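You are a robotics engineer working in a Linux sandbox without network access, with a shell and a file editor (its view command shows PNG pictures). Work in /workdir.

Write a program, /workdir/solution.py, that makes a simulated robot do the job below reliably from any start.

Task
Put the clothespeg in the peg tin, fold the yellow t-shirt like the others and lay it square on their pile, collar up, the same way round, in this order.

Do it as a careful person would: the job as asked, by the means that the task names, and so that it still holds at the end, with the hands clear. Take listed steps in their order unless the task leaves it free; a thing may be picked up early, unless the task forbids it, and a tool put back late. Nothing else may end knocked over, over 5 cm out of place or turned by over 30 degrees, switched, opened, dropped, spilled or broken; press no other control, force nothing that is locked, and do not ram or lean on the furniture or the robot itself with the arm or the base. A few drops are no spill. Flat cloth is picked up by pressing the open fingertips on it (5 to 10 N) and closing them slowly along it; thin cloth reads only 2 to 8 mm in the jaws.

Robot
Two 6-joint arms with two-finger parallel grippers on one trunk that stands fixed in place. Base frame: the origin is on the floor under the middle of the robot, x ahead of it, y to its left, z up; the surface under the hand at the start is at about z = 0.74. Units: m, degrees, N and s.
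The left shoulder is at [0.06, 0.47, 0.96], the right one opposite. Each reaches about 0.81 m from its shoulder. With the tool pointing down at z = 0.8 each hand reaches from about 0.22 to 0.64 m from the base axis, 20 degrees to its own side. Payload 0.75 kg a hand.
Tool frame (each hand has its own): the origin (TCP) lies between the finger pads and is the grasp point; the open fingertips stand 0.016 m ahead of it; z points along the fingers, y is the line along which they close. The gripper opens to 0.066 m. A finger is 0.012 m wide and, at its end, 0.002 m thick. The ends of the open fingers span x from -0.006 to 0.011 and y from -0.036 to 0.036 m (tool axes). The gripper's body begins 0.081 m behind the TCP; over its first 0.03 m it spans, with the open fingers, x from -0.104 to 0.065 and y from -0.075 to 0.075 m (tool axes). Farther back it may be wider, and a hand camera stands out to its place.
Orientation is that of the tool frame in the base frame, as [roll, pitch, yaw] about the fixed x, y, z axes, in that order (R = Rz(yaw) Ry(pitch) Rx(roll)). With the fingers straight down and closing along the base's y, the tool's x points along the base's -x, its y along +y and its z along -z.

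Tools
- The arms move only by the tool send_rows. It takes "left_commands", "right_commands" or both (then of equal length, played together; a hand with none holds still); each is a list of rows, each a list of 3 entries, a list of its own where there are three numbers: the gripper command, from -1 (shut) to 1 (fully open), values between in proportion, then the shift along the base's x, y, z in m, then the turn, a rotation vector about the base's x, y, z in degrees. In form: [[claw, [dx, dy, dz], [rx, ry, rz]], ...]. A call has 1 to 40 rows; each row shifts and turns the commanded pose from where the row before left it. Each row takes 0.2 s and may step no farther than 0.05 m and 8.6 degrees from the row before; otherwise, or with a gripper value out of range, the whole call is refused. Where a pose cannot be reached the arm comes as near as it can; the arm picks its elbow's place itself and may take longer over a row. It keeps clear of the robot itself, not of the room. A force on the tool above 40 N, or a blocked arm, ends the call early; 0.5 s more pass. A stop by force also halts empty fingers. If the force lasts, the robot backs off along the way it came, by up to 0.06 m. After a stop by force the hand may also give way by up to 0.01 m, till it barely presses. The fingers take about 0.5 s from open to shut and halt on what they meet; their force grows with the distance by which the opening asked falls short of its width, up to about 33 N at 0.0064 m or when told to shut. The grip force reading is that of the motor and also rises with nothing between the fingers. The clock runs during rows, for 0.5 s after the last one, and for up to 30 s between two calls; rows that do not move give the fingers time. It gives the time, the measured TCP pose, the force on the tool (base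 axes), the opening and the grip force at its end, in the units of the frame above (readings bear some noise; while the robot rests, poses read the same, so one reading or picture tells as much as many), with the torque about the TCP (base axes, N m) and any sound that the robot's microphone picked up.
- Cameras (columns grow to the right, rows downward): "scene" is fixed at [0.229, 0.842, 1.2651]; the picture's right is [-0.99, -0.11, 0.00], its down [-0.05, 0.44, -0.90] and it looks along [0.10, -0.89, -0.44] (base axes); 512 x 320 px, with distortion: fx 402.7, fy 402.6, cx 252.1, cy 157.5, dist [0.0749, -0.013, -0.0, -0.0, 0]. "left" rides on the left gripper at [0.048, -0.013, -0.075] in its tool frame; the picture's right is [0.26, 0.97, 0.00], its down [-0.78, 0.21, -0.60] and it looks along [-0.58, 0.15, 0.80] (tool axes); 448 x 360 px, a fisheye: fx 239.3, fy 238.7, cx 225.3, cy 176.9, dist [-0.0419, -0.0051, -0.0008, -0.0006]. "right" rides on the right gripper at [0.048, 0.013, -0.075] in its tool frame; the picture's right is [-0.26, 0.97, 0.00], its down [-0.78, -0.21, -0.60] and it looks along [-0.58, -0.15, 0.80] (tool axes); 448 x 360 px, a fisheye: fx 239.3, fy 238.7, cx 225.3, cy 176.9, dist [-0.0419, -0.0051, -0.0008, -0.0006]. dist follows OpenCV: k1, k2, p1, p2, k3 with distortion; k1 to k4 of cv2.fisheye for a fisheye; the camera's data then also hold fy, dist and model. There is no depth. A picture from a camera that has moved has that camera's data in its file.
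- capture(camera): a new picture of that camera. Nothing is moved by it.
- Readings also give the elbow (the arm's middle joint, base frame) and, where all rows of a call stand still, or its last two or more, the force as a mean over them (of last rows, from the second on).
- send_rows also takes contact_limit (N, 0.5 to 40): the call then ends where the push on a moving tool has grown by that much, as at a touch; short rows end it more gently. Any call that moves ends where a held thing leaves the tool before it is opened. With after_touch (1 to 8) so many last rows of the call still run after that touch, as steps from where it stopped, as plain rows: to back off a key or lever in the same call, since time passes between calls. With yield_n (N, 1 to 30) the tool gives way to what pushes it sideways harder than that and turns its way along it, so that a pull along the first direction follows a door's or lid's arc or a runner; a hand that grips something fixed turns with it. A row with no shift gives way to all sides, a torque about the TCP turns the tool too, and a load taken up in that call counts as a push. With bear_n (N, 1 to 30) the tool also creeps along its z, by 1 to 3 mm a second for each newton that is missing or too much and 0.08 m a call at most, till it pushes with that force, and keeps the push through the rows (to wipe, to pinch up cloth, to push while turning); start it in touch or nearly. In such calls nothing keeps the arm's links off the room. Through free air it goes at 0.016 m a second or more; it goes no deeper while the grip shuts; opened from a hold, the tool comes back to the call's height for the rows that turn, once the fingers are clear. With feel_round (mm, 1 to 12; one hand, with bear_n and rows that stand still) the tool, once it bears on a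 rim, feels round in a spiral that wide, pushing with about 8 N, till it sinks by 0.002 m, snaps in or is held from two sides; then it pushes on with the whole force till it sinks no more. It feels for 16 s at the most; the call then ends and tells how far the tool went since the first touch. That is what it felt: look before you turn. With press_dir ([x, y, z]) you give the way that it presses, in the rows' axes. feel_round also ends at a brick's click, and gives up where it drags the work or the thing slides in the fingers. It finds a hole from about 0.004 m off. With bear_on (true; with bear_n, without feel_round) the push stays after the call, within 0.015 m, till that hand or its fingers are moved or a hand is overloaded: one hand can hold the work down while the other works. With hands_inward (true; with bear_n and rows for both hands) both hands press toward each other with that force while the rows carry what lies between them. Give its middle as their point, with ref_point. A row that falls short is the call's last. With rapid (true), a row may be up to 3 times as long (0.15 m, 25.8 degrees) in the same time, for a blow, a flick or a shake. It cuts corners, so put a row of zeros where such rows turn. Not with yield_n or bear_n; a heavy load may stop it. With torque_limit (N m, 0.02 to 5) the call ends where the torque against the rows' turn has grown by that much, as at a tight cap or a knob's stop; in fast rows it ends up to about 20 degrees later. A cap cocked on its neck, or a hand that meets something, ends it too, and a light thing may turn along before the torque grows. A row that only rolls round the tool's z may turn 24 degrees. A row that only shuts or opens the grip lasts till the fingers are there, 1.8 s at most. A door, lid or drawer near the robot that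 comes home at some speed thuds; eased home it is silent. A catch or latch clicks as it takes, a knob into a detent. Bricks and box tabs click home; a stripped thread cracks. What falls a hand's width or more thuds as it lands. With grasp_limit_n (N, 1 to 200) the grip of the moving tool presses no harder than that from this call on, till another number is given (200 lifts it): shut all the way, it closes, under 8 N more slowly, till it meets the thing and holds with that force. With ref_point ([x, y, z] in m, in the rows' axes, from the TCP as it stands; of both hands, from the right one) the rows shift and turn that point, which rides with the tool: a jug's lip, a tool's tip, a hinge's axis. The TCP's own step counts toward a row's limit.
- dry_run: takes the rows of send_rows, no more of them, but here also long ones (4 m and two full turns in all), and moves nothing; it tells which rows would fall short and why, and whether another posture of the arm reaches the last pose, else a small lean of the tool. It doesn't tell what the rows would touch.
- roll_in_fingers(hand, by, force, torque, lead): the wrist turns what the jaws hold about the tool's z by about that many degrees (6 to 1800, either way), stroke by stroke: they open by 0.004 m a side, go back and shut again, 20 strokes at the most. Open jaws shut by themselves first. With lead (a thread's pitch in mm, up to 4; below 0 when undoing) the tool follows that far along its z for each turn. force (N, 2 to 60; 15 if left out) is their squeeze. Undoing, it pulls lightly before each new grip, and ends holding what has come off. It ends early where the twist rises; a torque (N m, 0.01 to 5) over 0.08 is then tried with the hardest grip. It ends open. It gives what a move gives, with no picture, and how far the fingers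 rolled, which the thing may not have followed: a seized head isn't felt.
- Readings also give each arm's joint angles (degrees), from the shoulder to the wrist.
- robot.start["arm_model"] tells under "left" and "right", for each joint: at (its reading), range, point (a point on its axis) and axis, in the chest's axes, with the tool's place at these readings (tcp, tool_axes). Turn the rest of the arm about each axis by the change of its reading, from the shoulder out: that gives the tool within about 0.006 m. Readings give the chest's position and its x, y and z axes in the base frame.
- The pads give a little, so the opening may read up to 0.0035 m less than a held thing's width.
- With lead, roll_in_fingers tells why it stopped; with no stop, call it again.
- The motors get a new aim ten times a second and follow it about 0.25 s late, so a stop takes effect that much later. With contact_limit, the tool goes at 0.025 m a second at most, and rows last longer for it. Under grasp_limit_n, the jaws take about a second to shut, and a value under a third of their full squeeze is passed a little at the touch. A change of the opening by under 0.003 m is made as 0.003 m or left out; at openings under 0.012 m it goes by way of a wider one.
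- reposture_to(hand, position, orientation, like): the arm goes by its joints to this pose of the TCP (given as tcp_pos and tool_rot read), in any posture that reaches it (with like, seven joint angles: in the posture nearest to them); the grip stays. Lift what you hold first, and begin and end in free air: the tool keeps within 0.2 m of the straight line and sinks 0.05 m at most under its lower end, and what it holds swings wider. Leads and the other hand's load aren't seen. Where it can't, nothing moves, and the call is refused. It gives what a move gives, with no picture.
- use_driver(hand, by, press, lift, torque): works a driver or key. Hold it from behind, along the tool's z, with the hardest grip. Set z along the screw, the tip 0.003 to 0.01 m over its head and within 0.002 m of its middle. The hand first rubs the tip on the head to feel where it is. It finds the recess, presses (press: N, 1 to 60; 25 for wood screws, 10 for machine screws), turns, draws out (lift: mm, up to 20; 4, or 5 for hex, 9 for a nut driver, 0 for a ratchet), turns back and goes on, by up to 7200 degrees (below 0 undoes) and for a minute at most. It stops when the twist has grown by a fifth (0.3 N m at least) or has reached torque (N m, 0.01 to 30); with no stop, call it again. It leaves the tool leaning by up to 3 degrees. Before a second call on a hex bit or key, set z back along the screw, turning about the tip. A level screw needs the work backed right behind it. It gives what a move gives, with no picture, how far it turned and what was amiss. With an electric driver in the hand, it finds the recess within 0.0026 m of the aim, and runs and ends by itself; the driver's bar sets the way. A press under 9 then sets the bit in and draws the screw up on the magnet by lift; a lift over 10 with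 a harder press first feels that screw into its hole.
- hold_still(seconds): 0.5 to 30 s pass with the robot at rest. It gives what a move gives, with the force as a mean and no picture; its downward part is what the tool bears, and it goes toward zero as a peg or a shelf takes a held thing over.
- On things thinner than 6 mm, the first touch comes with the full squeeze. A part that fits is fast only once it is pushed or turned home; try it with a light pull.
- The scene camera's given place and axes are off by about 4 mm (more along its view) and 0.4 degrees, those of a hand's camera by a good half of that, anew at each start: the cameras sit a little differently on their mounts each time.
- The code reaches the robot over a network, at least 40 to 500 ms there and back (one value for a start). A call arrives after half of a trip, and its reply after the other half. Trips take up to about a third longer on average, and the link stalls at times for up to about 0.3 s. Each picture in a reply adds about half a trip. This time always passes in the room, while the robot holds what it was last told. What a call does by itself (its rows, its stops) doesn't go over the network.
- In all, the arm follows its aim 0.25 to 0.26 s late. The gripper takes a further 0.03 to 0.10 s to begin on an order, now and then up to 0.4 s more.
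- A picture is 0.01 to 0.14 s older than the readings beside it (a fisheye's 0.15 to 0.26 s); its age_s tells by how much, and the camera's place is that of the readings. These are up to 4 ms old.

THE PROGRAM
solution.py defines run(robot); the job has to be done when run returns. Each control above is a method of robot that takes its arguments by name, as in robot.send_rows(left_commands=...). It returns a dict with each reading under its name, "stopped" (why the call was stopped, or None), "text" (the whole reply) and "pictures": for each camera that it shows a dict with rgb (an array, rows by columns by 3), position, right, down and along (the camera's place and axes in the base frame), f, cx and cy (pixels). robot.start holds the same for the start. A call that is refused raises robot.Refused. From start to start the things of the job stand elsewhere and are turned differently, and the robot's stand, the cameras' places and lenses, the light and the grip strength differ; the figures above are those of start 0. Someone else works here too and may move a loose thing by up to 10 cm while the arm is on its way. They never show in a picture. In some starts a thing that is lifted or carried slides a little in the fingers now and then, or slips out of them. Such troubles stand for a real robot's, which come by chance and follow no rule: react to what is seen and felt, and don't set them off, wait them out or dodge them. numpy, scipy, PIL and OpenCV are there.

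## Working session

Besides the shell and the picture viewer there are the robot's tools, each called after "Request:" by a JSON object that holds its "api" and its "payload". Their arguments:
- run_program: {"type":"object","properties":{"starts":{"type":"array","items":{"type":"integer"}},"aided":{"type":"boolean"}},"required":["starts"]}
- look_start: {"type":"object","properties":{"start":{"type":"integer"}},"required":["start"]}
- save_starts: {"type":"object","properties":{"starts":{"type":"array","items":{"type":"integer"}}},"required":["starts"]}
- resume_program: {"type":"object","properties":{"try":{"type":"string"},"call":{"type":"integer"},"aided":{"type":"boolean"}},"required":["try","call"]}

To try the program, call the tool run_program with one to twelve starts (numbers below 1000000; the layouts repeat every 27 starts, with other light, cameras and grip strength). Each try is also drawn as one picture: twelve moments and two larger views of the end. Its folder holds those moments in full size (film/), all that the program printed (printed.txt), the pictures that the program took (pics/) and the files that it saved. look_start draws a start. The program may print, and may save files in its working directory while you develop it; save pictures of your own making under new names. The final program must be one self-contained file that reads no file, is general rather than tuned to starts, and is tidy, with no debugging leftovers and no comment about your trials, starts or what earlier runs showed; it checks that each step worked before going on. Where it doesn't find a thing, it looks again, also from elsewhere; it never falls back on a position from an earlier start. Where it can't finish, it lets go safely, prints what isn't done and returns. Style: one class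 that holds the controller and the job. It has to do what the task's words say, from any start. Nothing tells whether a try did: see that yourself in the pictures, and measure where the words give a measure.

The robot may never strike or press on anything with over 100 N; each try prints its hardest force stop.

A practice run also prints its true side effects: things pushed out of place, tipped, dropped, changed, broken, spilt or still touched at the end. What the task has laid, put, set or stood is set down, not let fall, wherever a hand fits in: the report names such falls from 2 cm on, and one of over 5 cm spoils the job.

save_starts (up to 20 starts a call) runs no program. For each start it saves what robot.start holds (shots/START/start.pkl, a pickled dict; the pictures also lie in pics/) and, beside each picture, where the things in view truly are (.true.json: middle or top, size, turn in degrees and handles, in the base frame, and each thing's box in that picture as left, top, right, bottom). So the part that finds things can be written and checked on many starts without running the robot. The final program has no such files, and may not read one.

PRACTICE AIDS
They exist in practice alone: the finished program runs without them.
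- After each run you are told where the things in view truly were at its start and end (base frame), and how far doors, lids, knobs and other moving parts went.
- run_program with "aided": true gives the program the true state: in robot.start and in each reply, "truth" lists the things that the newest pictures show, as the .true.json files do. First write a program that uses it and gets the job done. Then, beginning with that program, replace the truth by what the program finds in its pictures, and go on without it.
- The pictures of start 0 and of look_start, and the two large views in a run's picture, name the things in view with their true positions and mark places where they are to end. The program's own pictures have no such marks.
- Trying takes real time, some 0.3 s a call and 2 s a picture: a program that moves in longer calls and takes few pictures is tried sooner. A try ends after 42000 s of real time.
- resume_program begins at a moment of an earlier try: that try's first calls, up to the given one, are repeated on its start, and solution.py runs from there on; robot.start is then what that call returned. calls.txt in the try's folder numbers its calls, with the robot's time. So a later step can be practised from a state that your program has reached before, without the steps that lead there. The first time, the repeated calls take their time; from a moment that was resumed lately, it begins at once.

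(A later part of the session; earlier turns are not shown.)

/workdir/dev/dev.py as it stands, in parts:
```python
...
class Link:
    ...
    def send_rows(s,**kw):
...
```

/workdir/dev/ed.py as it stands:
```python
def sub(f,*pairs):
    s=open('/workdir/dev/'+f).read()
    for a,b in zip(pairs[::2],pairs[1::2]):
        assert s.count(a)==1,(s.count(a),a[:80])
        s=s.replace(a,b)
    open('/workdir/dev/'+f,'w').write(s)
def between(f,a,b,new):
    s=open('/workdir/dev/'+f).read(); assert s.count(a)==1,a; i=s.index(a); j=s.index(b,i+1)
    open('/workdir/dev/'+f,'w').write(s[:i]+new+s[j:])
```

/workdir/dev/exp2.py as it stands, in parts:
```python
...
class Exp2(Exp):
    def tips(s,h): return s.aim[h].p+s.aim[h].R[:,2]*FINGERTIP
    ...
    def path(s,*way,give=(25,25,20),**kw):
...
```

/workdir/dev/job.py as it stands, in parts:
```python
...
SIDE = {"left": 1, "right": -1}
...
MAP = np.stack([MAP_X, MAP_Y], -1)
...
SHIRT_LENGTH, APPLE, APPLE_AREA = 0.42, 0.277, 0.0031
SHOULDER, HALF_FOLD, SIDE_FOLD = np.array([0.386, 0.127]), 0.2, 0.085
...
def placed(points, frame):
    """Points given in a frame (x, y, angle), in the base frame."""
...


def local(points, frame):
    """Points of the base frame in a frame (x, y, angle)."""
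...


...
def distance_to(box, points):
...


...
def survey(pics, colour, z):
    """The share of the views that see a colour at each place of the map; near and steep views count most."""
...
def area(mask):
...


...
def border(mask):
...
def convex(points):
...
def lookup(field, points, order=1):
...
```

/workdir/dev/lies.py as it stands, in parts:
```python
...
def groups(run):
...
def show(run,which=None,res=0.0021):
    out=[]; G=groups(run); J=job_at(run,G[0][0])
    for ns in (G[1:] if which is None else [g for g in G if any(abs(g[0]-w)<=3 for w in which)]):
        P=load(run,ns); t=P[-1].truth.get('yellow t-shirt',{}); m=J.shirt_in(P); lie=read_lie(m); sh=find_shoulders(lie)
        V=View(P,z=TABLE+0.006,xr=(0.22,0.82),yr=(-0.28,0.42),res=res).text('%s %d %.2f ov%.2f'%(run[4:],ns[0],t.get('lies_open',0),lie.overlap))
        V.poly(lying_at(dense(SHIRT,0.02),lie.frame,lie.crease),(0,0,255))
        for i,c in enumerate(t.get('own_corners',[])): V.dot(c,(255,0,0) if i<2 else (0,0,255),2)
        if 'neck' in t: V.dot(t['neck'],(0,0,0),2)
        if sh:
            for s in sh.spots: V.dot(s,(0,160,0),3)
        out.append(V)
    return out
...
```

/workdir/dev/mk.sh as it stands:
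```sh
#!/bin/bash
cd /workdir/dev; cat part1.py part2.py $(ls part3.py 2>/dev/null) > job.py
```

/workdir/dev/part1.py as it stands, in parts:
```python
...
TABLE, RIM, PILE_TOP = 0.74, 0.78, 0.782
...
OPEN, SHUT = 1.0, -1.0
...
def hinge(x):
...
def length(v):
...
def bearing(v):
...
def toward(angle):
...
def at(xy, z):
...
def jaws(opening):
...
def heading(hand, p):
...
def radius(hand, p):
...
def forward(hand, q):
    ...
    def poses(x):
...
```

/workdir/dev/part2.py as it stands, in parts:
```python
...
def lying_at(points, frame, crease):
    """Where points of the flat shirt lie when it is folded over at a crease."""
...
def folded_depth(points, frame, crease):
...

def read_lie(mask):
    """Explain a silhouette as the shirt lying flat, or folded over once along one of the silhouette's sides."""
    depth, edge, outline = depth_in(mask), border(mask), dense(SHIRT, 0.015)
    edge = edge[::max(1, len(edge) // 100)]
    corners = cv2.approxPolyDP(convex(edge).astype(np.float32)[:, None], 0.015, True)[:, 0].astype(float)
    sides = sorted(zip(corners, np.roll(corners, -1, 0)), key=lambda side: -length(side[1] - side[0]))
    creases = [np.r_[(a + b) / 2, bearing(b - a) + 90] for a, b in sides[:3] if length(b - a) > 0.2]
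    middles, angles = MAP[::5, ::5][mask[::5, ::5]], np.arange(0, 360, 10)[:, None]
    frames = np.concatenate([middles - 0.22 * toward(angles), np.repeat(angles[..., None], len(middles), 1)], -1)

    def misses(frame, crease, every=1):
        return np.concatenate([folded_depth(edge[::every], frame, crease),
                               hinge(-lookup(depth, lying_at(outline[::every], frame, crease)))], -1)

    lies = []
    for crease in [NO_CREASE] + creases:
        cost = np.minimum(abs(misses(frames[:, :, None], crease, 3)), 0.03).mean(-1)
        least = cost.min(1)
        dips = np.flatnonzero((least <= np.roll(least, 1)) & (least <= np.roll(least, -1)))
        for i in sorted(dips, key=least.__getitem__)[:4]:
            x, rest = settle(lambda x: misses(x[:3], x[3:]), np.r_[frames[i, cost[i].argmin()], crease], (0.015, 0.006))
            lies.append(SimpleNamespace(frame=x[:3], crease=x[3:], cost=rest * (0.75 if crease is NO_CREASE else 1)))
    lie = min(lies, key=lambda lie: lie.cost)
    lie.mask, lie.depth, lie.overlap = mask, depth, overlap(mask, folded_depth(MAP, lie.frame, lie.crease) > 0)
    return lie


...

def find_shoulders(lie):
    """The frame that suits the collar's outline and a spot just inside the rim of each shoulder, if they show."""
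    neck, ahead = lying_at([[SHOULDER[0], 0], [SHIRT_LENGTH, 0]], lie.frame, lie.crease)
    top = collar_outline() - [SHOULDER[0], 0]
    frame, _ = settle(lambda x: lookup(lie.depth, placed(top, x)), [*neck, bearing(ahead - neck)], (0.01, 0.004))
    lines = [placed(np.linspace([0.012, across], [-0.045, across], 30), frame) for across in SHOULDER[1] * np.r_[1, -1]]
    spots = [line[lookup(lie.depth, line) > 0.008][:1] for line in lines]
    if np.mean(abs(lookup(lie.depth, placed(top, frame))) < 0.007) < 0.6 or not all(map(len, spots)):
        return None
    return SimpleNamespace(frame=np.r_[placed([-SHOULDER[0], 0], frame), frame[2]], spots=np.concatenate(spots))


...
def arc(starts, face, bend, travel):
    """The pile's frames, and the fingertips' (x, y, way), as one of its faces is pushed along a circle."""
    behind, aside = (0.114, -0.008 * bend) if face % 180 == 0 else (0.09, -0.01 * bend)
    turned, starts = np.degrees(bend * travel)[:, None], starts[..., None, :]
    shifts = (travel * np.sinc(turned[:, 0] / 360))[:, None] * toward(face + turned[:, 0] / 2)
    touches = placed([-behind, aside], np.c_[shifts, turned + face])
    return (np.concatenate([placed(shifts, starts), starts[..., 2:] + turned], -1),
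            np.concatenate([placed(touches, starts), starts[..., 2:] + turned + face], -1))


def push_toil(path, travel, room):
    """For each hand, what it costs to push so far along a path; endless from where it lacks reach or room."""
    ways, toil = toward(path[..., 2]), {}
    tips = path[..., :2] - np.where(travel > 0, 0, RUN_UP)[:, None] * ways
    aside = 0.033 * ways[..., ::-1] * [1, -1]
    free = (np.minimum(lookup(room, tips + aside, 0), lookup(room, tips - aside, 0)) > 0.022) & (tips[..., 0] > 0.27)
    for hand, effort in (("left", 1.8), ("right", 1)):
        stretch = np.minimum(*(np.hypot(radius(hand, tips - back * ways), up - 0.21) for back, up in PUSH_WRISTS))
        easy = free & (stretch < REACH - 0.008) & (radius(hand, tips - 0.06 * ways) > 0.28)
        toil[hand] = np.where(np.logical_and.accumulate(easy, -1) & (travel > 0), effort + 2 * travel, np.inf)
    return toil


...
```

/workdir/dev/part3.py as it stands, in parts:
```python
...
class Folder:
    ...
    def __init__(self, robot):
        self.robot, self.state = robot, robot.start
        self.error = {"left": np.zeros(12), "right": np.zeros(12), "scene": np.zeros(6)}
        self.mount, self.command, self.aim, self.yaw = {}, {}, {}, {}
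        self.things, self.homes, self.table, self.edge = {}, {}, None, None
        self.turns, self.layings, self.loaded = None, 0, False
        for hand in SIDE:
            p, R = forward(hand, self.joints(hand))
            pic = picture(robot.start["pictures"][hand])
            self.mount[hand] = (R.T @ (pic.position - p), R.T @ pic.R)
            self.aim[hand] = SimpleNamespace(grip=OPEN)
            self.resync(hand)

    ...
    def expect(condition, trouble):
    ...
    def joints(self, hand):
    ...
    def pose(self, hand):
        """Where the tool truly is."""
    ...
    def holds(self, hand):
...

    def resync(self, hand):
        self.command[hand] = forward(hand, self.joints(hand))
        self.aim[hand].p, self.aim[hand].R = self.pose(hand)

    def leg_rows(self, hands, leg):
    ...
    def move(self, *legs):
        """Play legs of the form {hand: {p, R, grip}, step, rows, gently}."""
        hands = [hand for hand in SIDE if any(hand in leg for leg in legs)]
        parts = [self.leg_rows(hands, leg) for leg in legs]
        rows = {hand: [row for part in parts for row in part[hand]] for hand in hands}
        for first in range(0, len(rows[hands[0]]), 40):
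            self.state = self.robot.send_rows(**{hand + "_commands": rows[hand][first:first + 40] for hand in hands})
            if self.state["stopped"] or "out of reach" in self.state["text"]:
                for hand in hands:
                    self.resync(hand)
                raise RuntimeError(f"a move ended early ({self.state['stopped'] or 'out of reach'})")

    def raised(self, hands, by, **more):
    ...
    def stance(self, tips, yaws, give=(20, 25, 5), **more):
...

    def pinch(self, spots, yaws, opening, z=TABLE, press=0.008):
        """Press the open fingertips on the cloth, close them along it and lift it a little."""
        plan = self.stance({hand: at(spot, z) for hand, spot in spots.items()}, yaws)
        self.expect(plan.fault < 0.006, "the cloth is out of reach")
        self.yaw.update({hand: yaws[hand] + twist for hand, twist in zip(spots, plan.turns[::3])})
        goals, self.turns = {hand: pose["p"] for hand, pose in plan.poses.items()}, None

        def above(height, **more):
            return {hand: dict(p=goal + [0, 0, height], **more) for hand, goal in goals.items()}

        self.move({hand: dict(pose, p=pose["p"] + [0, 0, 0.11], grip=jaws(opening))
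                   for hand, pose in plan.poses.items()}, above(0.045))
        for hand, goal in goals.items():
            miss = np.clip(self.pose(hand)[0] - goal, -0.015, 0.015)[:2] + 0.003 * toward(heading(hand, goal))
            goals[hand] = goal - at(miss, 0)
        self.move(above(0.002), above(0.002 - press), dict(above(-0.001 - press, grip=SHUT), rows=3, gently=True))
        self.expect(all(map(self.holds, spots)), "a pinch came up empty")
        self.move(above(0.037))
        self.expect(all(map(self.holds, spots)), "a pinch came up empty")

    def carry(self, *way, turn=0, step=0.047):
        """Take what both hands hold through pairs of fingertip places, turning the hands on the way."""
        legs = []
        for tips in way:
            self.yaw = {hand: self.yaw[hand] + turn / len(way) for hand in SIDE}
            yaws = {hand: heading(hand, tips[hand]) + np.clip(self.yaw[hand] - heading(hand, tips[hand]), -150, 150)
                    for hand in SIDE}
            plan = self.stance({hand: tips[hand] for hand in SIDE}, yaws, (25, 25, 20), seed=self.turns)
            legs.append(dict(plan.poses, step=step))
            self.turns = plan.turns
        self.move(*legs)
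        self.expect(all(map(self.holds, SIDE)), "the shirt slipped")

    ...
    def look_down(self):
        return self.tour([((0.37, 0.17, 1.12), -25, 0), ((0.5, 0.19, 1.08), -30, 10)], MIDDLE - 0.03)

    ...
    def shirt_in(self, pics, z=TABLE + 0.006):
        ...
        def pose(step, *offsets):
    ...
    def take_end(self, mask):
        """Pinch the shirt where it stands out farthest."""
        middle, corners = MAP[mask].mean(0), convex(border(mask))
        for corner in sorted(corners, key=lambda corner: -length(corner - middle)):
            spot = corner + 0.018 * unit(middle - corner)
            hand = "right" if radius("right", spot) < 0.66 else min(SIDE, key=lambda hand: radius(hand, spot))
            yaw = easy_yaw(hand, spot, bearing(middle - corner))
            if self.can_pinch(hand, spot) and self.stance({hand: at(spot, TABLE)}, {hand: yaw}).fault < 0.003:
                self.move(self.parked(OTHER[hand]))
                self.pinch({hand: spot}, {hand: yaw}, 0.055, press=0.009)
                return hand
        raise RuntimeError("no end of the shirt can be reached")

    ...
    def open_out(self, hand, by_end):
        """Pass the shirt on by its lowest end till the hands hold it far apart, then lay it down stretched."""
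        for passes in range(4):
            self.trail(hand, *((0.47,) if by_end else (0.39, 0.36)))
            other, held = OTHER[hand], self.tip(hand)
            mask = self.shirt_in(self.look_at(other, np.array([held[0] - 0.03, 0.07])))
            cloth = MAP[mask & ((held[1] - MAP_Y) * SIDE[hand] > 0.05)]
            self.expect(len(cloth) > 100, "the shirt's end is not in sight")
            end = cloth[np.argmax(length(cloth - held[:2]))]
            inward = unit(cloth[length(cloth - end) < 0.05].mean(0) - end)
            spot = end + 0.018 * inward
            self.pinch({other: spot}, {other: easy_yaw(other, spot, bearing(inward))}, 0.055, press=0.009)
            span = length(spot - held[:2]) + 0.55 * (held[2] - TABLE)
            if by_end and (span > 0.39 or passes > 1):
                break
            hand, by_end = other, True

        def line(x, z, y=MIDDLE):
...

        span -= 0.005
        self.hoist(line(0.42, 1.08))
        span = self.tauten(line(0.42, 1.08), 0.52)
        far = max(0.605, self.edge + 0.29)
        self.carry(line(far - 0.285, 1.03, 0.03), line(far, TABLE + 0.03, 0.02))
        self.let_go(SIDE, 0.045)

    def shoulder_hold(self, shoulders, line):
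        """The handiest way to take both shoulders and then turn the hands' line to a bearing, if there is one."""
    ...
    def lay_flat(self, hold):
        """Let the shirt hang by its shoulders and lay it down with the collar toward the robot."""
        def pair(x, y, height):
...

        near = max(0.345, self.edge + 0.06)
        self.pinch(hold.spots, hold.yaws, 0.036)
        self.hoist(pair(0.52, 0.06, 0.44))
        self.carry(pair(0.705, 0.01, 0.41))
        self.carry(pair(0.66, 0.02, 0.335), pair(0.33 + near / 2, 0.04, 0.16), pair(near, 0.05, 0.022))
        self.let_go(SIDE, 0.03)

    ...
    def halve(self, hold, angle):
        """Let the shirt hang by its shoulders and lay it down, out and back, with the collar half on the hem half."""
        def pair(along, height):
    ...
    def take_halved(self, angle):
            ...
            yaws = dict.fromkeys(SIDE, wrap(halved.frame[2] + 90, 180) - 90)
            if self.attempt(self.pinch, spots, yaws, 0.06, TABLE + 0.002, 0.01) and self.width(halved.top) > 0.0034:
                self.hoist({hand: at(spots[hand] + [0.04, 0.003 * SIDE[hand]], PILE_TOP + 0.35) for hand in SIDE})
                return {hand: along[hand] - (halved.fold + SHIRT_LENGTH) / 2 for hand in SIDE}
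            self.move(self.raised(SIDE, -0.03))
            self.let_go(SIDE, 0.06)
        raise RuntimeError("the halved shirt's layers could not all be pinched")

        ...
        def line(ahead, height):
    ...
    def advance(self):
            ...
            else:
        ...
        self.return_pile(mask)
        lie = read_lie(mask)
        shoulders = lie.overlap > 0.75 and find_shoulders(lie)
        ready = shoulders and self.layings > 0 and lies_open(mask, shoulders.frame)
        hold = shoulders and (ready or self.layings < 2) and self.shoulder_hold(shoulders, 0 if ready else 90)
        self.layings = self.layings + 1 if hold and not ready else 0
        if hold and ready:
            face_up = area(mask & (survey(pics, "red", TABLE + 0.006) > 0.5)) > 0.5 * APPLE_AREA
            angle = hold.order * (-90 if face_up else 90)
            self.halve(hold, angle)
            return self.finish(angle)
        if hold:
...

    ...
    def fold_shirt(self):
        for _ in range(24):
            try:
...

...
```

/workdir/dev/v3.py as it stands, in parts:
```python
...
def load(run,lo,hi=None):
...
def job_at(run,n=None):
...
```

View /workdir/dev/out/m.png

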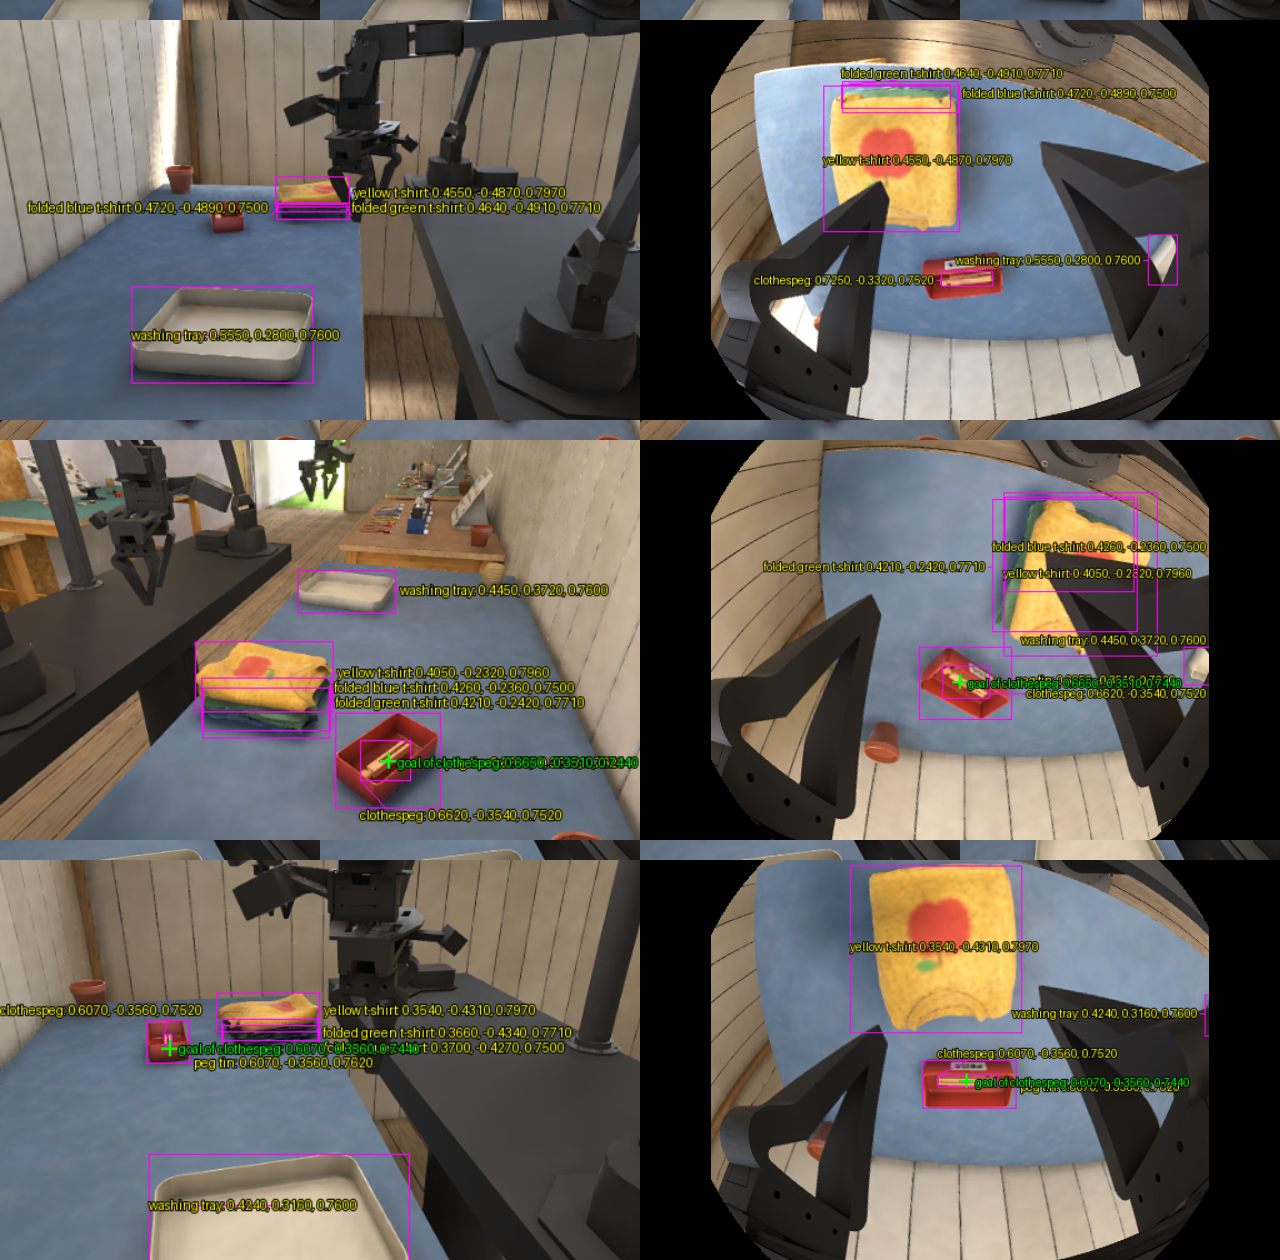

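```bash
cd /workdir/dev; cp part1.py out/part1_v2.py; cp part2.py out/part2_v2.py; cp part3.py out/part3_v2.py; cat > /tmp/e1.py <<'E'
import sys; sys.path.insert(0,'/workdir/dev')
from ed import *
# ---- move / resync
sub('part3.py',
'''    def resync(self, hand):
        self.command[hand] = forward(hand, self.joints(hand))
        self.aim[hand].p, self.aim[hand].R = self.pose(hand)
''','''    def resync(self, hand, sag=0):
        """Take the measured pose for the commanded one, but for what the soft arm rests below it."""
        p, R = forward(hand, self.joints(hand))
        self.command[hand] = (p + [0, 0, sag], R)
        self.aim[hand].p, self.aim[hand].R = self.pose(hand)
''',
'''        for first in range(0, len(rows[hands[0]]), 40):
            self.state = self.robot.send_rows(**{hand + "_commands": rows[hand][first:first + 40] for hand in hands})
            if self.state["stopped"] or "out of reach" in self.state["text"]:
                for hand in hands:
                    self.resync(hand)
                raise RuntimeError(f"a move ended early ({self.state['stopped'] or 'out of reach'})")
''','''        replies, shortfall = "", 0
        for first in range(0, len(rows[hands[0]]), 40):
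            self.state = self.robot.send_rows(**{hand + "_commands": rows[hand][first:first + 40] for hand in hands})
            replies += self.state["text"]
            if self.state["stopped"]:
                break
        for hand in hands:
            if self.state["stopped"] or hand + " hand out of reach" in replies:
                shortfall = max(shortfall, length(self.aim[hand].p - self.pose(hand)[0]))
                self.resync(hand, 0.007)
        self.expect(not self.state["stopped"], self.state["stopped"])
        self.expect(shortfall < 0.035, "a pose is out of reach")
''',
'''((0.37, 0.17, 1.12), -25, 0)''','''((0.37, 0.17, 1.105), -25, 0)''')
# ---- pinch
between('part3.py','    def pinch(self','    def carry(self','''    def pinch(self, spots, yaws, opening, z=TABLE, tries=2):
        """Press the open fingertips on the cloth, close them along it and lift it a little."""
        plan = self.stance({hand: at(spot, z) for hand, spot in spots.items()}, yaws)
        self.expect(plan.fault < 0.006, "the cloth is out of reach")
        self.yaw.update({hand: yaws[hand] + twist for hand, twist in zip(spots, plan.turns[::3])})
        self.turns, empty = None, list(spots)

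        def above(height, **more):
            return {hand: dict(plan.poses[hand], p=goal + [0, 0, height], **more) for hand, goal in goals.items()}

        for deeper in 0.003 * np.arange(tries):
            goals = {hand: plan.poses[hand]["p"] for hand in empty}
            self.move(above(0.11, grip=jaws(opening)), above(0.045))
            for hand, goal in goals.items():
                miss = np.clip(self.pose(hand)[0] - goal - [0, 0, 0.045], -0.015, 0.015)
                press = 0.004 + deeper + 0.018 * hinge(radius(hand, goal) - 0.42)
                goals[hand] = goal - miss - at(0.003 * toward(heading(hand, goal)), press)
            self.move(above(0.008), above(0.003), dict(above(0, grip=SHUT), rows=3, gently=True))
            self.move(above(0.045))
            empty = [hand for hand in spots if not self.holds(hand)]
            if not empty:
                return
        raise RuntimeError("a pinch came up empty")

''')
sub('part3.py',
'self.pinch({hand: spot}, {hand: yaw}, 0.055, press=0.009)','self.pinch({hand: spot}, {hand: yaw}, 0.055)',
'bearing(inward))}, 0.055, press=0.009)','bearing(inward))}, 0.055)',
'spots, yaws, 0.06, TABLE + 0.002, 0.01)','spots, yaws, 0.06, TABLE + 0.002, 1)')
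E
python /tmp/e1.py; grep -h -A6 "> pinch" ../runs/023_start53/log.txt | grep "^#" | cut -c1-170 | head -30
```

```text
#69 open_out.pinch [138.5 s,7 rows,real 69/1179]  | r [0.381,-0.018,0.801] e[2,-4,5] lean 2 F[0,1,1] w55.0
#70 open_out.pinch [140.5 s,5 rows,real 49/1228]  | r [0.378,-0.017,0.746] e[5,-3,12] lean 1 F[-2,-4,10] w8.5
#71 open_out.pinch [142.2 s,1 rows,real 47/1275]  | r [0.378,-0.017,0.793] e[-2,-10,-15] lean 3 F[1,1,-2] w4.8
#72 open_out.trail [146.1 s,14 rows,real 104/1379]  | l [0.34,0.42,1.04] e[2,-2,1] lean 1 F[4,-1,1] w65.7 | r [0.41,0.1,1.27] e[8,7,-23] lean 74 F[6,9,4] w4.8
#73 open_out.trail [149.9 s,14 rows,real 100/1479]  | r [0.46,-0.19,0.9] e[-1,0,-8] lean 3 F[5,3,-1] w4.8
#78 open_out.pinch [158.5 s,9 rows,real 76/1671]  | l [0.45,0.166,0.801] e[-1,-1,2] lean 1 F[2,-1,1] w54.7
#79 open_out.pinch [160.5 s,5 rows,real 45/1716]  | l [0.449,0.169,0.746] e[5,-1,12] lean 1 F[0,0,11] w5.5
#80 open_out.pinch [161.7 s,1 rows,real 34/1750]  | l [0.449,0.169,0.793] e[-3,6,-10] lean 2 F[3,-2,-3] w4.3
#81 open_out.hoist [164.4 s,8 rows,real 71/1821]  | l [0.42,0.313,1.096] e[1,-1,-8] lean 3 F[-1,0,-2] w4.3 | r [0.419,-0.114,1.096] e[3,0,-2] lean 5 F[-5,-5,-4] w4.8
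#97 take_end.pinch [191.3 s,11 rows,real 8/2131]  | r [0.613,-0.232,0.801] e[-1,2,1] lean 8 F[0,0,0] w54.7
#98 take_end.pinch [193.3 s,5 rows,real 17/2148]  | r [0.611,-0.235,0.746] e[-1,2,12] lean 9 F[-12,-4,13] w5.2
#99 take_end.pinch [194.5 s,1 rows,real 19/2167]  | r [0.611,-0.235,0.793] e[-8,-2,-17] lean 8 F[8,2,-1] w4.3
#106 open_out.pinch [211.8 s,9 rows,real 58/2491]  | l [0.427,0.198,0.801] e[-1,0,3] lean 1 F[1,0,1] w55.0
#107 open_out.pinch [214.3 s,5 rows,real 53/2544]  | l [0.426,0.2,0.746] e[4,-4,12] lean 2 F[-1,1,15] w5.3
#108 open_out.pinch [215.5 s,1 rows,real 29/2573]  | l [0.426,0.2,0.793] e[-4,2,-9] lean 2 F[3,-3,-2] w5.0
#109 open_out.hoist [218.2 s,8 rows,real 52/2625]  | l [0.42,0.331,1.096] e[1,-3,-9] lean 3 F[-1,0,-3] w5.0 | r [0.42,-0.131,1.096] e[2,-3,-2] lean 2 F[-5,-4,-4] w4.1
#124 lay_flat.pinch [244.4 s,17 rows,real 20/2961]  | l [0.616,0.209,0.801] e[0,4,-1] lean 13 F[2,-1,2] w36.0 | r [0.409,0.061,0.8] e[2,-4,-1] lean 15 F[-1,0,1] w36.0
#125 lay_flat.pinch [247.0 s,5 rows,real 62/3023]  | l [0.612,0.206,0.747] e[5,2,13] lean 14 F[-4,2,10] w3.6 | r [0.406,0.062,0.746] e[8,-3,14] lean 16 F[-2,-7,11] w3.1
#126 lay_flat.pinch [248.3 s,1 rows,real 56/3080]  | l [0.612,0.206,0.793] e[-8,7,-25] lean 12 F[1,0,-3] w3.6 | r [0.406,0.062,0.792] e[-1,-12,-22] lean 13 F[1,0,-2] w2.9
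#127 lay_flat.hoist [252.5 s,13 rows,real 159/3239]  | l [0.514,0.195,1.194] e[9,-1,-18] lean 28 F[2,-1,-1] w3.6 | r [0.513,-0.079,1.191] e[6,6,-15] lean 43 F[7,5,4] w2.8
#129 advance.lay_flat [255.3 s,5 rows,real 56/3307]  | l [0.692,0.147,1.156] e[0,-3,-12] lean 64 F[-9,4,-4] w3.6 | r [0.692,-0.126,1.155] e[-2,2,-11] lean 67 F[-8,-3,-3] 
#139 halve.pinch [276.6 s,17 rows,real 21/3533]  | l [0.336,0.185,0.801] e[2,3,5] lean 2 F[1,0,2] w36.0 | r [0.33,-0.069,0.801] e[1,-2,7] lean 2 F[0,0,1] w35.6
#140 halve.pinch [279.1 s,5 rows,real 53/3586]  | l [0.331,0.184,0.747] e[5,1,11] lean 1 F[0,3,14] w5.0 | r [0.327,-0.069,0.747] e[2,-1,11] lean 1 F[0,-1,9] w5.0
#141 halve.pinch [280.8 s,1 rows,real 43/3629]  | l [0.331,0.184,0.793] e[-4,7,-8] lean 3 F[0,0,-3] w4.5 | r [0.327,-0.069,0.793] e[-3,-6,-6] lean 2 F[3,4,-2] w2.2
#142 halve.hoist [286.1 s,20 rows,real 100/3729]  | l [0.569,0.173,1.182] e[7,0,-23] lean 40 F[1,-2,-2] w4.3 | r [0.315,0.157,1.178] e[-1,2,-10] lean 60 F[-2,-7,-3] w2.1
#144 advance.halve [288.3 s,2 rows,real 33/3773]  | l [0.571,0.217,1.156] e[4,-3,-12] lean 32 F[0,0,-1] w4.3 | r [0.315,0.201,1.148] e[5,0,-10] lean 68 F[-2,-7,-2] w2.1
#214 take_halved.pinch [416.8 s,17 rows,real 20/4449]  | l [0.36,0.183,0.802] e[3,3,5] lean 16 F[1,-1,1] w60.1 | r [0.36,0.043,0.803] e[2,-3,2] lean 1 F[0,1,2] w60.1
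#215 take_halved.pinch [419.3 s,5 rows,real 95/4544]  | l [0.355,0.182,0.746] e[10,-1,15] lean 17 F[1,3,17] w6.9 | r [0.356,0.043,0.747] e[2,2,14] lean 1 F[0,1,12] w8.4
#216 take_halved.pinch [420.7 s,2 rows,real 82/4626]  | l [0.355,0.182,0.794] e[-1,5,-6] lean 16 F[2,-1,-3] w6.3 | r [0.356,0.043,0.795] e[-3,-6,-19] lean 2 F[2,5,-1] w7.
#217 take_halved.hoist [423.7 s,9 rows,real 146/4772]  | l [0.4,0.182,1.148] e[0,-1,-4] lean 2 F[-6,5,-5] w6.2 | r [0.397,0.031,1.144] e[1,6,-23] lean 35 F[1,1,-1] w7.4
```

```bash
cd /workdir/dev; cat > /tmp/e2.py <<'E'
import sys; sys.path.insert(0,'/workdir/dev')
from ed import *
sub('part3.py',
'def pinch(self, spots, yaws, opening, z=TABLE, tries=2):','def pinch(self, spots, yaws, opening, tries=2):',
'plan = self.stance({hand: at(spot, z) for','plan = self.stance({hand: at(spot, TABLE) for',
'spots, yaws, 0.06, TABLE + 0.002, 1)','spots, yaws, 0.06, 1)',
'''            self.move(self.raised(SIDE, -0.03))
''','',
'self.turns, self.layings, self.loaded = None, 0, False','self.turns, self.openings, self.layings, self.loaded = None, 0, 0, False',
'''        """Pinch the shirt where it stands out farthest."""
        middle, corners = MAP[mask].mean(0), convex(border(mask))
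        for corner in sorted(corners, key=lambda corner: -length(corner - middle)):
''','''        """Pinch the shirt where it stands out farthest, by turns across and along its longest span."""
        middle, corners = MAP[mask].mean(0), convex(border(mask))
        first, last = max(combinations(corners, 2), key=lambda ends: length(ends[1] - ends[0]))
        self.openings += 1
        across = abs(local(corners, [*first, bearing(last - first)])[:, 1])
        for corner in corners[np.argsort(-across if self.openings % 2 else -length(corners - middle))]:
''',
'''        far = max(0.605, self.edge + 0.29)
        self.carry(line(far - 0.285, 1.03, 0.03), line(far, TABLE + 0.03, 0.02))
''','''        x, y = min(product(np.arange(-0.06, 0.07, 0.02) + 0.605, np.arange(0.02, 0.13, 0.02)), key=crowding)
        self.carry(line(x - 0.285, 1.03, y + 0.01), line(x, TABLE + 0.03, y))
''',
'''        span -= 0.005
''','''        def crowding(place):
            ends = np.array(list(line(place[0], TABLE, place[1]).values()))
            room = min(distance_to(box, ends).min() for box in self.things.values())
            return length(place - np.array([0.605, 0.02])) + 4 * hinge(0.05 - room) + 4 * hinge(self.edge + 0.28 - place[0])

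        span -= 0.005
''',
'''        near = max(0.345, self.edge + 0.06)
''','''        slack = hinge(self.edge - 0.295)
''',
'''        self.carry(pair(0.705, 0.01, 0.41))
        self.carry(pair(0.66, 0.02, 0.335), pair(0.33 + near / 2, 0.04, 0.16), pair(near, 0.05, 0.022))
''','''        self.carry(pair(0.705 - slack, 0.01, 0.41), pair(0.705, 0.01, 0.41 - slack))
        self.carry(pair(0.66, 0.02, 0.335 - slack), pair(0.5 + slack / 2, 0.04, 0.16 - slack / 2),
                   pair(0.345 + slack, 0.05, 0.022))
''',
'''        """Let the shirt hang by its shoulders and lay it down with the collar toward the robot."""''',
'''        """Let the shirt hang by its shoulders and lay it down, collar first; on a narrow table the hem turns under."""''',
'''        lie = read_lie(mask)
''','''        apple = mask & (survey(pics, "red", TABLE + 0.006) > 0.5)
        face_up = area(apple) > 0.5 * APPLE_AREA
        lie = read_lie(mask, MAP[apple].mean(0) if face_up else None)
''',
'''        hold = shoulders and (ready or self.layings < 2) and self.shoulder_hold(shoulders, 0 if ready else 90)
        self.layings = self.layings + 1 if hold and not ready else 0
        if hold and ready:
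            face_up = area(mask & (survey(pics, "red", TABLE + 0.006) > 0.5)) > 0.5 * APPLE_AREA
            angle = hold.order * (-90 if face_up else 90)
            self.halve(hold, angle)
''','''        hold = shoulders and self.layings < (4 if ready else 2) and self.shoulder_hold(shoulders, 0 if ready else 90)
        self.layings = self.layings + 1 if hold else 0
        if hold and ready:
            angle = hold.order * (-90 if face_up else 90)
            self.halve(hold, angle)
            self.layings = 0
''',
'for _ in range(24):','for _ in range(30):')
sub('part2.py',
'''def read_lie(mask):''','''def read_lie(mask, apple=None):''',
'''        return np.concatenate([folded_depth(edge[::every], frame, crease),
                               hinge(-lookup(depth, lying_at(outline[::every], frame, crease)))], -1)
''','''        parts = [folded_depth(edge[::every], frame, crease),
                 hinge(-lookup(depth, lying_at(outline[::every], frame, crease)))]
        if apple is not None:
            parts += [hinge(length(lying_at([[APPLE, 0]], frame, crease) - apple) - 0.025)] * (30 // every)
        return np.concatenate(parts, -1)
''',
'''    behind, aside = (0.114, -0.008 * bend) if face % 180 == 0 else (0.09, -0.01 * bend)
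    turned, starts = np.degrees(bend * travel)[:, None], starts[..., None, :]
    shifts = (travel * np.sinc(turned[:, 0] / 360))[:, None] * toward(face + turned[:, 0] / 2)
    touches = placed([-behind, aside], np.c_[shifts, turned + face])
    return (np.concatenate([placed(shifts, starts), starts[..., 2:] + turned], -1),
''','''    behind, aside, follows = (0.114, -0.008 * bend, 0.8) if face % 180 == 0 else (0.09, -0.01 * bend, 1)
    turned, starts = np.degrees(bend * travel)[:, None], starts[..., None, :]
    shifts = (travel * np.sinc(turned[:, 0] / 360))[:, None] * toward(face + turned[:, 0] / 2)
    touches = placed([-behind, aside], np.c_[shifts, turned + face])
    middles = placed([behind, -aside], np.c_[touches, follows * turned + face])
    return (np.concatenate([placed(middles, starts), starts[..., 2:] + follows * turned], -1),
''',
'''    free = (np.minimum(lookup(room, tips + aside, 0), lookup(room, tips - aside, 0)) > 0.022) & (tips[..., 0] > 0.27)
''','''    free = np.minimum(lookup(room, tips + aside, 0), lookup(room, tips - aside, 0)) > 0.022
    free &= tips[..., 0] > 0.27 + 0.04 * hinge(ways[..., 0])
''')
sub('lies.py',"lie=read_lie(m)","ap=m&(survey(P,'red',TABLE+0.006)>0.5); lie=read_lie(m,MAP[ap].mean(0) if area(ap)>0.5*APPLE_AREA else None)")
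E
python /tmp/e2.py; ./mk.sh; time python lies.py 023_start35:109,151 023_start41:109,136,165,202,229 023_start30 023_start40:108,135,164,179 023_start49:92,121,150 023_start53:90,117
```

```text
real	0m35.710s
user	0m34.616s
sys	0m1.171s
```

View /workdir/dev/out/m.png

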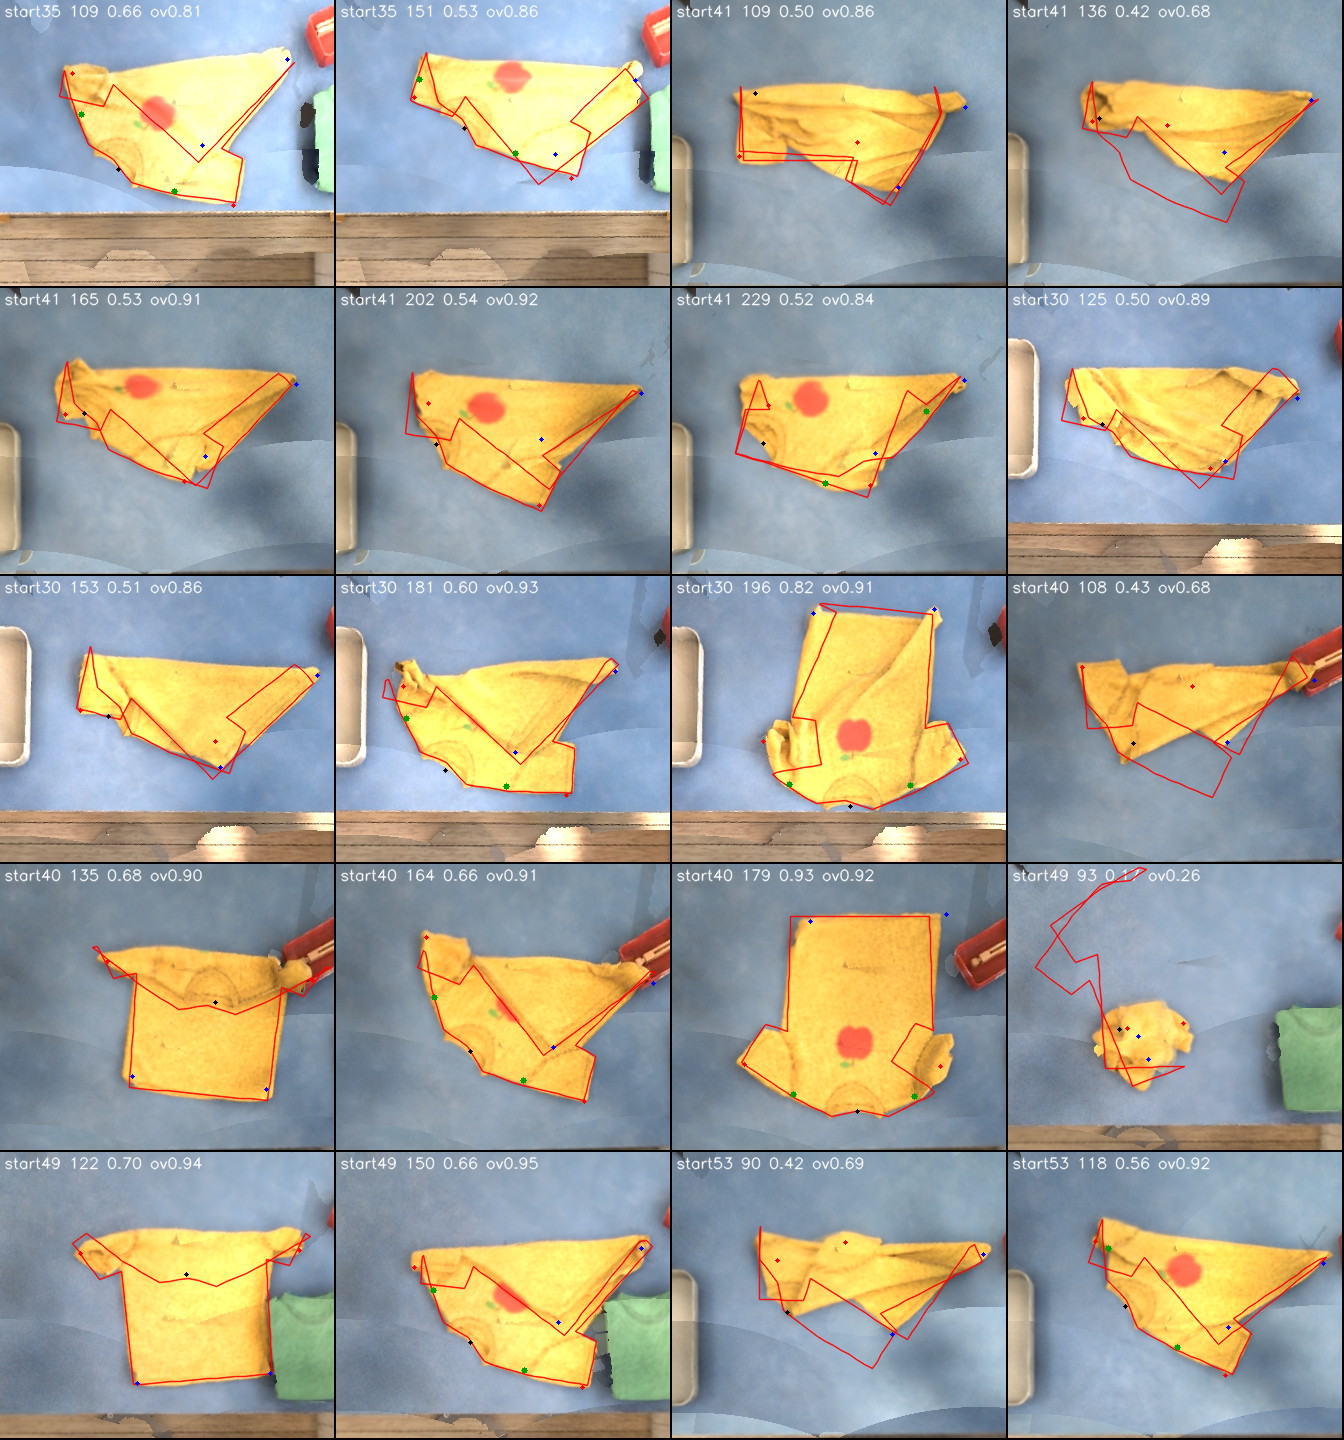

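```bash
cd /workdir/dev; cat > /tmp/e3.py <<'E'
import sys; sys.path.insert(0,'/workdir/dev')
from ed import *
sub('part2.py',
'''def read_lie(mask, apple=None):''','''def read_lie(mask):''',
'''        parts = [folded_depth(edge[::every], frame, crease),
                 hinge(-lookup(depth, lying_at(outline[::every], frame, crease)))]
        if apple is not None:
            parts += [hinge(length(lying_at([[APPLE, 0]], frame, crease) - apple) - 0.025)] * (30 // every)
        return np.concatenate(parts, -1)
''','''        return np.concatenate([folded_depth(edge[::every], frame, crease),
                               hinge(-lookup(depth, lying_at(outline[::every], frame, crease)))], -1)
''',
'def find_shoulders(lie):','def find_shoulders(lie, apple):',
'''    if np.mean(abs(lookup(lie.depth, placed(top, frame))) < 0.007) < 0.6 or not all(map(len, spots)):
        return None
    return SimpleNamespace(frame=np.r_[placed([-SHOULDER[0], 0], frame), frame[2]], spots=np.concatenate(spots))
''','''    fits = np.mean(abs(lookup(lie.depth, placed(top, frame))) < 0.007) > 0.6
    frame[:2] = placed([-SHOULDER[0], 0], frame)
    astray = area(apple & (length(MAP - placed([APPLE, 0], frame)) > 0.06)) > 0.25 * APPLE_AREA
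    if fits and all(map(len, spots)) and not astray:
        return SimpleNamespace(frame=frame, spots=np.concatenate(spots))
    return None
''')
sub('part3.py','''        apple = mask & (survey(pics, "red", TABLE + 0.006) > 0.5)
        face_up = area(apple) > 0.5 * APPLE_AREA
        lie = read_lie(mask, MAP[apple].mean(0) if face_up else None)
        shoulders = lie.overlap > 0.75 and find_shoulders(lie)
''','''        lie, apple = read_lie(mask), mask & (survey(pics, "red", TABLE + 0.006) > 0.5)
        shoulders = lie.overlap > 0.75 and find_shoulders(lie, apple)
''','(-90 if face_up else 90)','(-90 if area(apple) > 0.5 * APPLE_AREA else 90)')
sub('lies.py',"lie=read_lie(m,MAP[ap].mean(0) if area(ap)>0.5*APPLE_AREA else None); sh=find_shoulders(lie)","lie=read_lie(m); sh=find_shoulders(lie,ap)")
E
python /tmp/e3.py; ./mk.sh; cat > t_lie.py <<'E'
from lies import *
for run in sys.argv[1:]:
    G=groups(run); J=job_at(run,G[0][0]); print(run,end=': ')
    for ns in G[1:]:
        P=load(run,ns); m=J.shirt_in(P)
        if area(m)<0.01: continue
        ap=m&(survey(P,'red',TABLE+0.006)>0.5); lie=read_lie(m); a=find_shoulders(lie,ap); b=find_shoulders(lie,ap&False)
        print(ns[0],'sh' if a else 'rejected' if b else '-',end=' | ')
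    print()
E
python t_lie.py 023_start30 023_start35 023_start40 023_start41 023_start49 023_start53; cat fake.py | head -60; cat t_plan.py; cat t_push.py
```

```text
023_start30: 125 - | 153 - | 181 sh | 196 sh | 
023_start35: 109 sh | 124 - | 151 sh | 166 - | 193 - | 204 - | 231 sh | 241 sh | 252 sh | 
023_start40: 108 - | 135 - | 164 sh | 179 sh | 189 sh | 199 sh | 209 sh | 220 sh | 
023_start41: 109 - | 136 - | 165 - | 176 - | 202 - | 229 sh | 239 sh | 254 sh | 
023_start49: 93 - | 122 - | 150 sh | 165 sh | 
023_start53: 90 - | 118 sh | 133 sh | 
"""A kinematic stand-in: follows rows exactly; checks row limits and notes joint extremes."""
import sys,pickle,json; sys.path.insert(0,'/workdir/dev')
from job import *
class Refused(Exception): pass
class Fake:
    Refused=Refused
    def __init__(s,k=0):
        s.start=pickle.load(open(f'/workdir/shots/{k}/start.pkl','rb')); s.state=dict(s.start)
        s.q={h:np.radians(np.delete(s.start[h+'_joint angles'],2)) for h in SIDE}; s.pose={h:forward(h,s.q[h]) for h in SIDE}; s.rows=0; s.notes=[]; s.things=[]
    def balls(s,h):
        p,R=s.pose[h]; return np.r_[np.c_[HAND_BALLS[:,:3]@R.T+p,HAND_BALLS[:,3]],np.c_[np.linspace(p-R[:,2]*HAND,elbow(h,s.q[h]),8),np.full(8,0.033)]]
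    def send_rows(s,**kw):
        n=len(next(iter(kw.values()))); assert n<=40; s.rows+=n+2.5
        for i in range(n):
            for h in SIDE:
                if h+'_commands' not in kw: continue
                g,d,r=kw[h+'_commands'][i]; assert length(np.array(d))<=0.05 and length(np.array(r))<=8.6 and abs(g)<=1,(g,d,r)
                p,R=s.pose[h]; s.pose[h]=p,R=p+d,Rotation.from_rotvec(r,degrees=True).as_matrix()@R
                q=inverse(h,p,R); jump=np.degrees(abs(q-s.q[h])).max(); s.q[h]=q; q=np.degrees(q)
                if strain(h,p,R)>0.004: s.notes.append('%s strain %.3f'%(h,strain(h,p,R)))
                if jump>35: s.notes.append('%s jump %.0f'%(h,jump))
                if q[4]<12: s.notes.append('%s q5 %.0f'%(h,q[4]))
                if abs(q[5])>175: s.notes.append('%s q6 %.0f'%(h,q[5]))
                if abs(q[3])>120: s.notes.append('%s q4 %.0f'%(h,q[3]))
                s.state[h+'_joint angles']=np.insert(q,2,0).tolist(); s.state[h+'_gripper_width']=max(0.004,(g+1)*0.033)
            a,b=s.balls('left'),s.balls('right'); gap=np.min(length(a[:,None,:3]-b[:,:3])-a[:,None,3]-b[:,3])
            if gap<0.005: s.notes.append('gap %.3f'%gap)
            for h,B in zip(SIDE,(a,b)):
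                for box in (STAND,*s.things):
                    d=min(distance_to(box,B[2:])-B[2:,3])
                    if d<0.003: s.notes.append('%s box%.2f %.3f'%(h,box.top,d))
                if min(B[2:,2]-B[2:,3])<TABLE+0.003: s.notes.append('%s table'%h)
        s.state.update(stopped=None,text=''); return dict(s.state)
    def capture(s,camera): return dict(pictures={camera:s.start['pictures'][camera]})
from t_push import *
import job
rng=np.random.default_rng(0)
verbose='-v' in sys.argv
for k in [int(a) for a in sys.argv[1:] if a[0]!='-']:
  for ang in (90,-90):
    J,r=make(k); pile=J.homes['pile'].copy(); halved=halved_at(J.edge,ang)
    cache={}; pg=job.push_guide
    def guide(e,r,t,*a):
        key=e.__name__
        if key not in cache: t0=time.time(); cache[key]=pg(e,r,t,*a); cache['t']=time.time()-t0
        return cache[key]
    job.push_guide=guide; log=[]; clear=[]
    def push(h,p):
        log.append(h[0]); J.travel=len(p)*0.01
        if verbose and rep==0: print('   ',h,p[0].round(2),p[-1].round(2),end=' -> ')
    J.push=push
    def find(near):
        f=J.things['pile'].frame=near+rng.normal(size=3)*[0.006,0.006,2.5]*(0.6+4*J.travel); clear.append(distance_to(J.things['tin'],at(placed(dense(FOLDED*1.07),f),TABLE)).min())
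        if verbose and rep==0: print(f.round(2))
    J.find_pile=find; res=[]; ends=[]
    for rep in range(20):
        J.things['pile'].frame=np.array(pile); r=[]
        for step in (lambda:J.fetch_pile(halved),J.return_pile):
            log.clear()
            try: step(); r+=[len(log),log.count('l')]
            except RuntimeError: r+=[99,0]
            if len(r)==2: ends.append(J.things['pile'].frame*[1,1,0]+[0,0,wrap(J.things['pile'].frame[2])])
            if verbose and rep==0: print('  --')
        res.append(r)
    res=np.array(res); job.push_guide=pg
    print(k,ang,'fetch med %d max %d | back med %d max %d fails %d left %.1f | at'%(np.median(res[:,0]),res[:,0].max(),np.median(res[:,2]),res[:,2].max(),(res[:,2]==99).sum(),res[:,3].mean()),np.mean(ends,0).round(2),'tin gap p5 %.3f'%np.percentile(clear,5),'guide %.1f s'%cache['t'],flush=True)
from fake import *
import glob,time,collections
def layout(k):
    T={}
    for f in glob.glob(f'/workdir/shots/{k}/pics/*.true.json'):
        for t in json.load(open(f))['things']: T[t['name']]=t
    return T
L={3:((.466,-.482,3),(.711,-.341,-73),.324),26:((.377,-.443,5),(.607,-.356,-82),.224)}
def lay(k):
    if k in L: return L[k]
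    T=layout(k); g,t=T['folded green t-shirt'],T.get('wash tin',T.get('peg tin'))
    return (*g['centre'][:2],g['yaw']+90),(*t.get('top',t.get('centre'))[:2],t['yaw']),{8:.372,12:.212,2:.24,5:.22,7:.26,6:.264}.get(k,.275)
def make(k):
    pile,tin,E=lay(k); r=Fake(k); J=Folder(r)
    J.things={'pile':block(pile,FOLDED,PILE_TOP),'tin':block(tin,TIN,RIM+0.005),'tray':block([0.45,0.535,0],TRAY,RIM)}
    J.table=depth_in(painted(np.array([[E,-0.76],[0.95,-0.76],[0.95,0.63],[E,0.63]]))); J.edge=E
    J.homes={'pile':J.things['pile'].frame.copy()}; r.things=[J.things['tin'],J.things['tray']]
    def find(near): J.things['pile'].frame=near; print('.',end='')
    J.find_pile=find
    J.move(J.parked(*SIDE)); r.notes=[]
    return J,r
def halved_at(E,ang):
    fold=0.2; o=np.array([max(0.45,E+0.15),MIDDLE-0.012])+(0.012-0.088-fold)*toward(ang); fr=np.r_[o,ang]
    sh=painted(placed(SHIRT,fr))&(local(MAP,fr)[...,0]>fold)
    return SimpleNamespace(frame=fr,fold=fold,mask=sh,top='left' if ang>0 else 'right')
import job
_st=job.stance; faults=[]
def st(*a,**k):
    r=_st(*a,**k); faults.append((r.fault,r.effort)); return r
job.stance=st
def notes(r,what):
    print('   fault/effort',np.max(faults+[(0,0)],0).round(4),end=''); faults.clear()
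    print('  ',what,'t=%.0f'%(r.rows*0.2),dict(collections.Counter(' '.join(n.split()[:-1]) for n in r.notes)),sorted(set(r.notes))[:3]); r.notes=[]; r.rows=0
if __name__=='__main__':
  for k in map(int,sys.argv[1:]):
    for ang in (90,-90):
        J,r=make(k); print(k,ang,J.homes['pile'],J.things['tin'].frame,J.edge)
        halved=halved_at(J.edge,ang); J.read_halved=lambda a:halved
        t=time.time(); near=max(0.345,J.edge+0.06); sh=SimpleNamespace(spots=np.array([[near,0.05-0.127],[near,0.05+0.127]]))
        try:
            hold=J.shoulder_hold(sh,0); J.halve(hold,ang); notes(r,'halve'); J.move(J.parked(*SIDE)); r.notes=[]
            J.fetch_pile(halved); notes(r,'fetch %s'%J.things['pile'].frame.round(2)); r.things.append(J.things['pile']); J.drape(J.take_halved(ang),-np.sign(ang)); notes(r,'drape'); r.things.pop(); J.loaded=True; J.move(J.parked('left')); J.return_pile(); notes(r,'back')
        except RuntimeError as e: print('   FAIL',e)
        print('   cpu %.0f'%(time.time()-t),flush=True)
```

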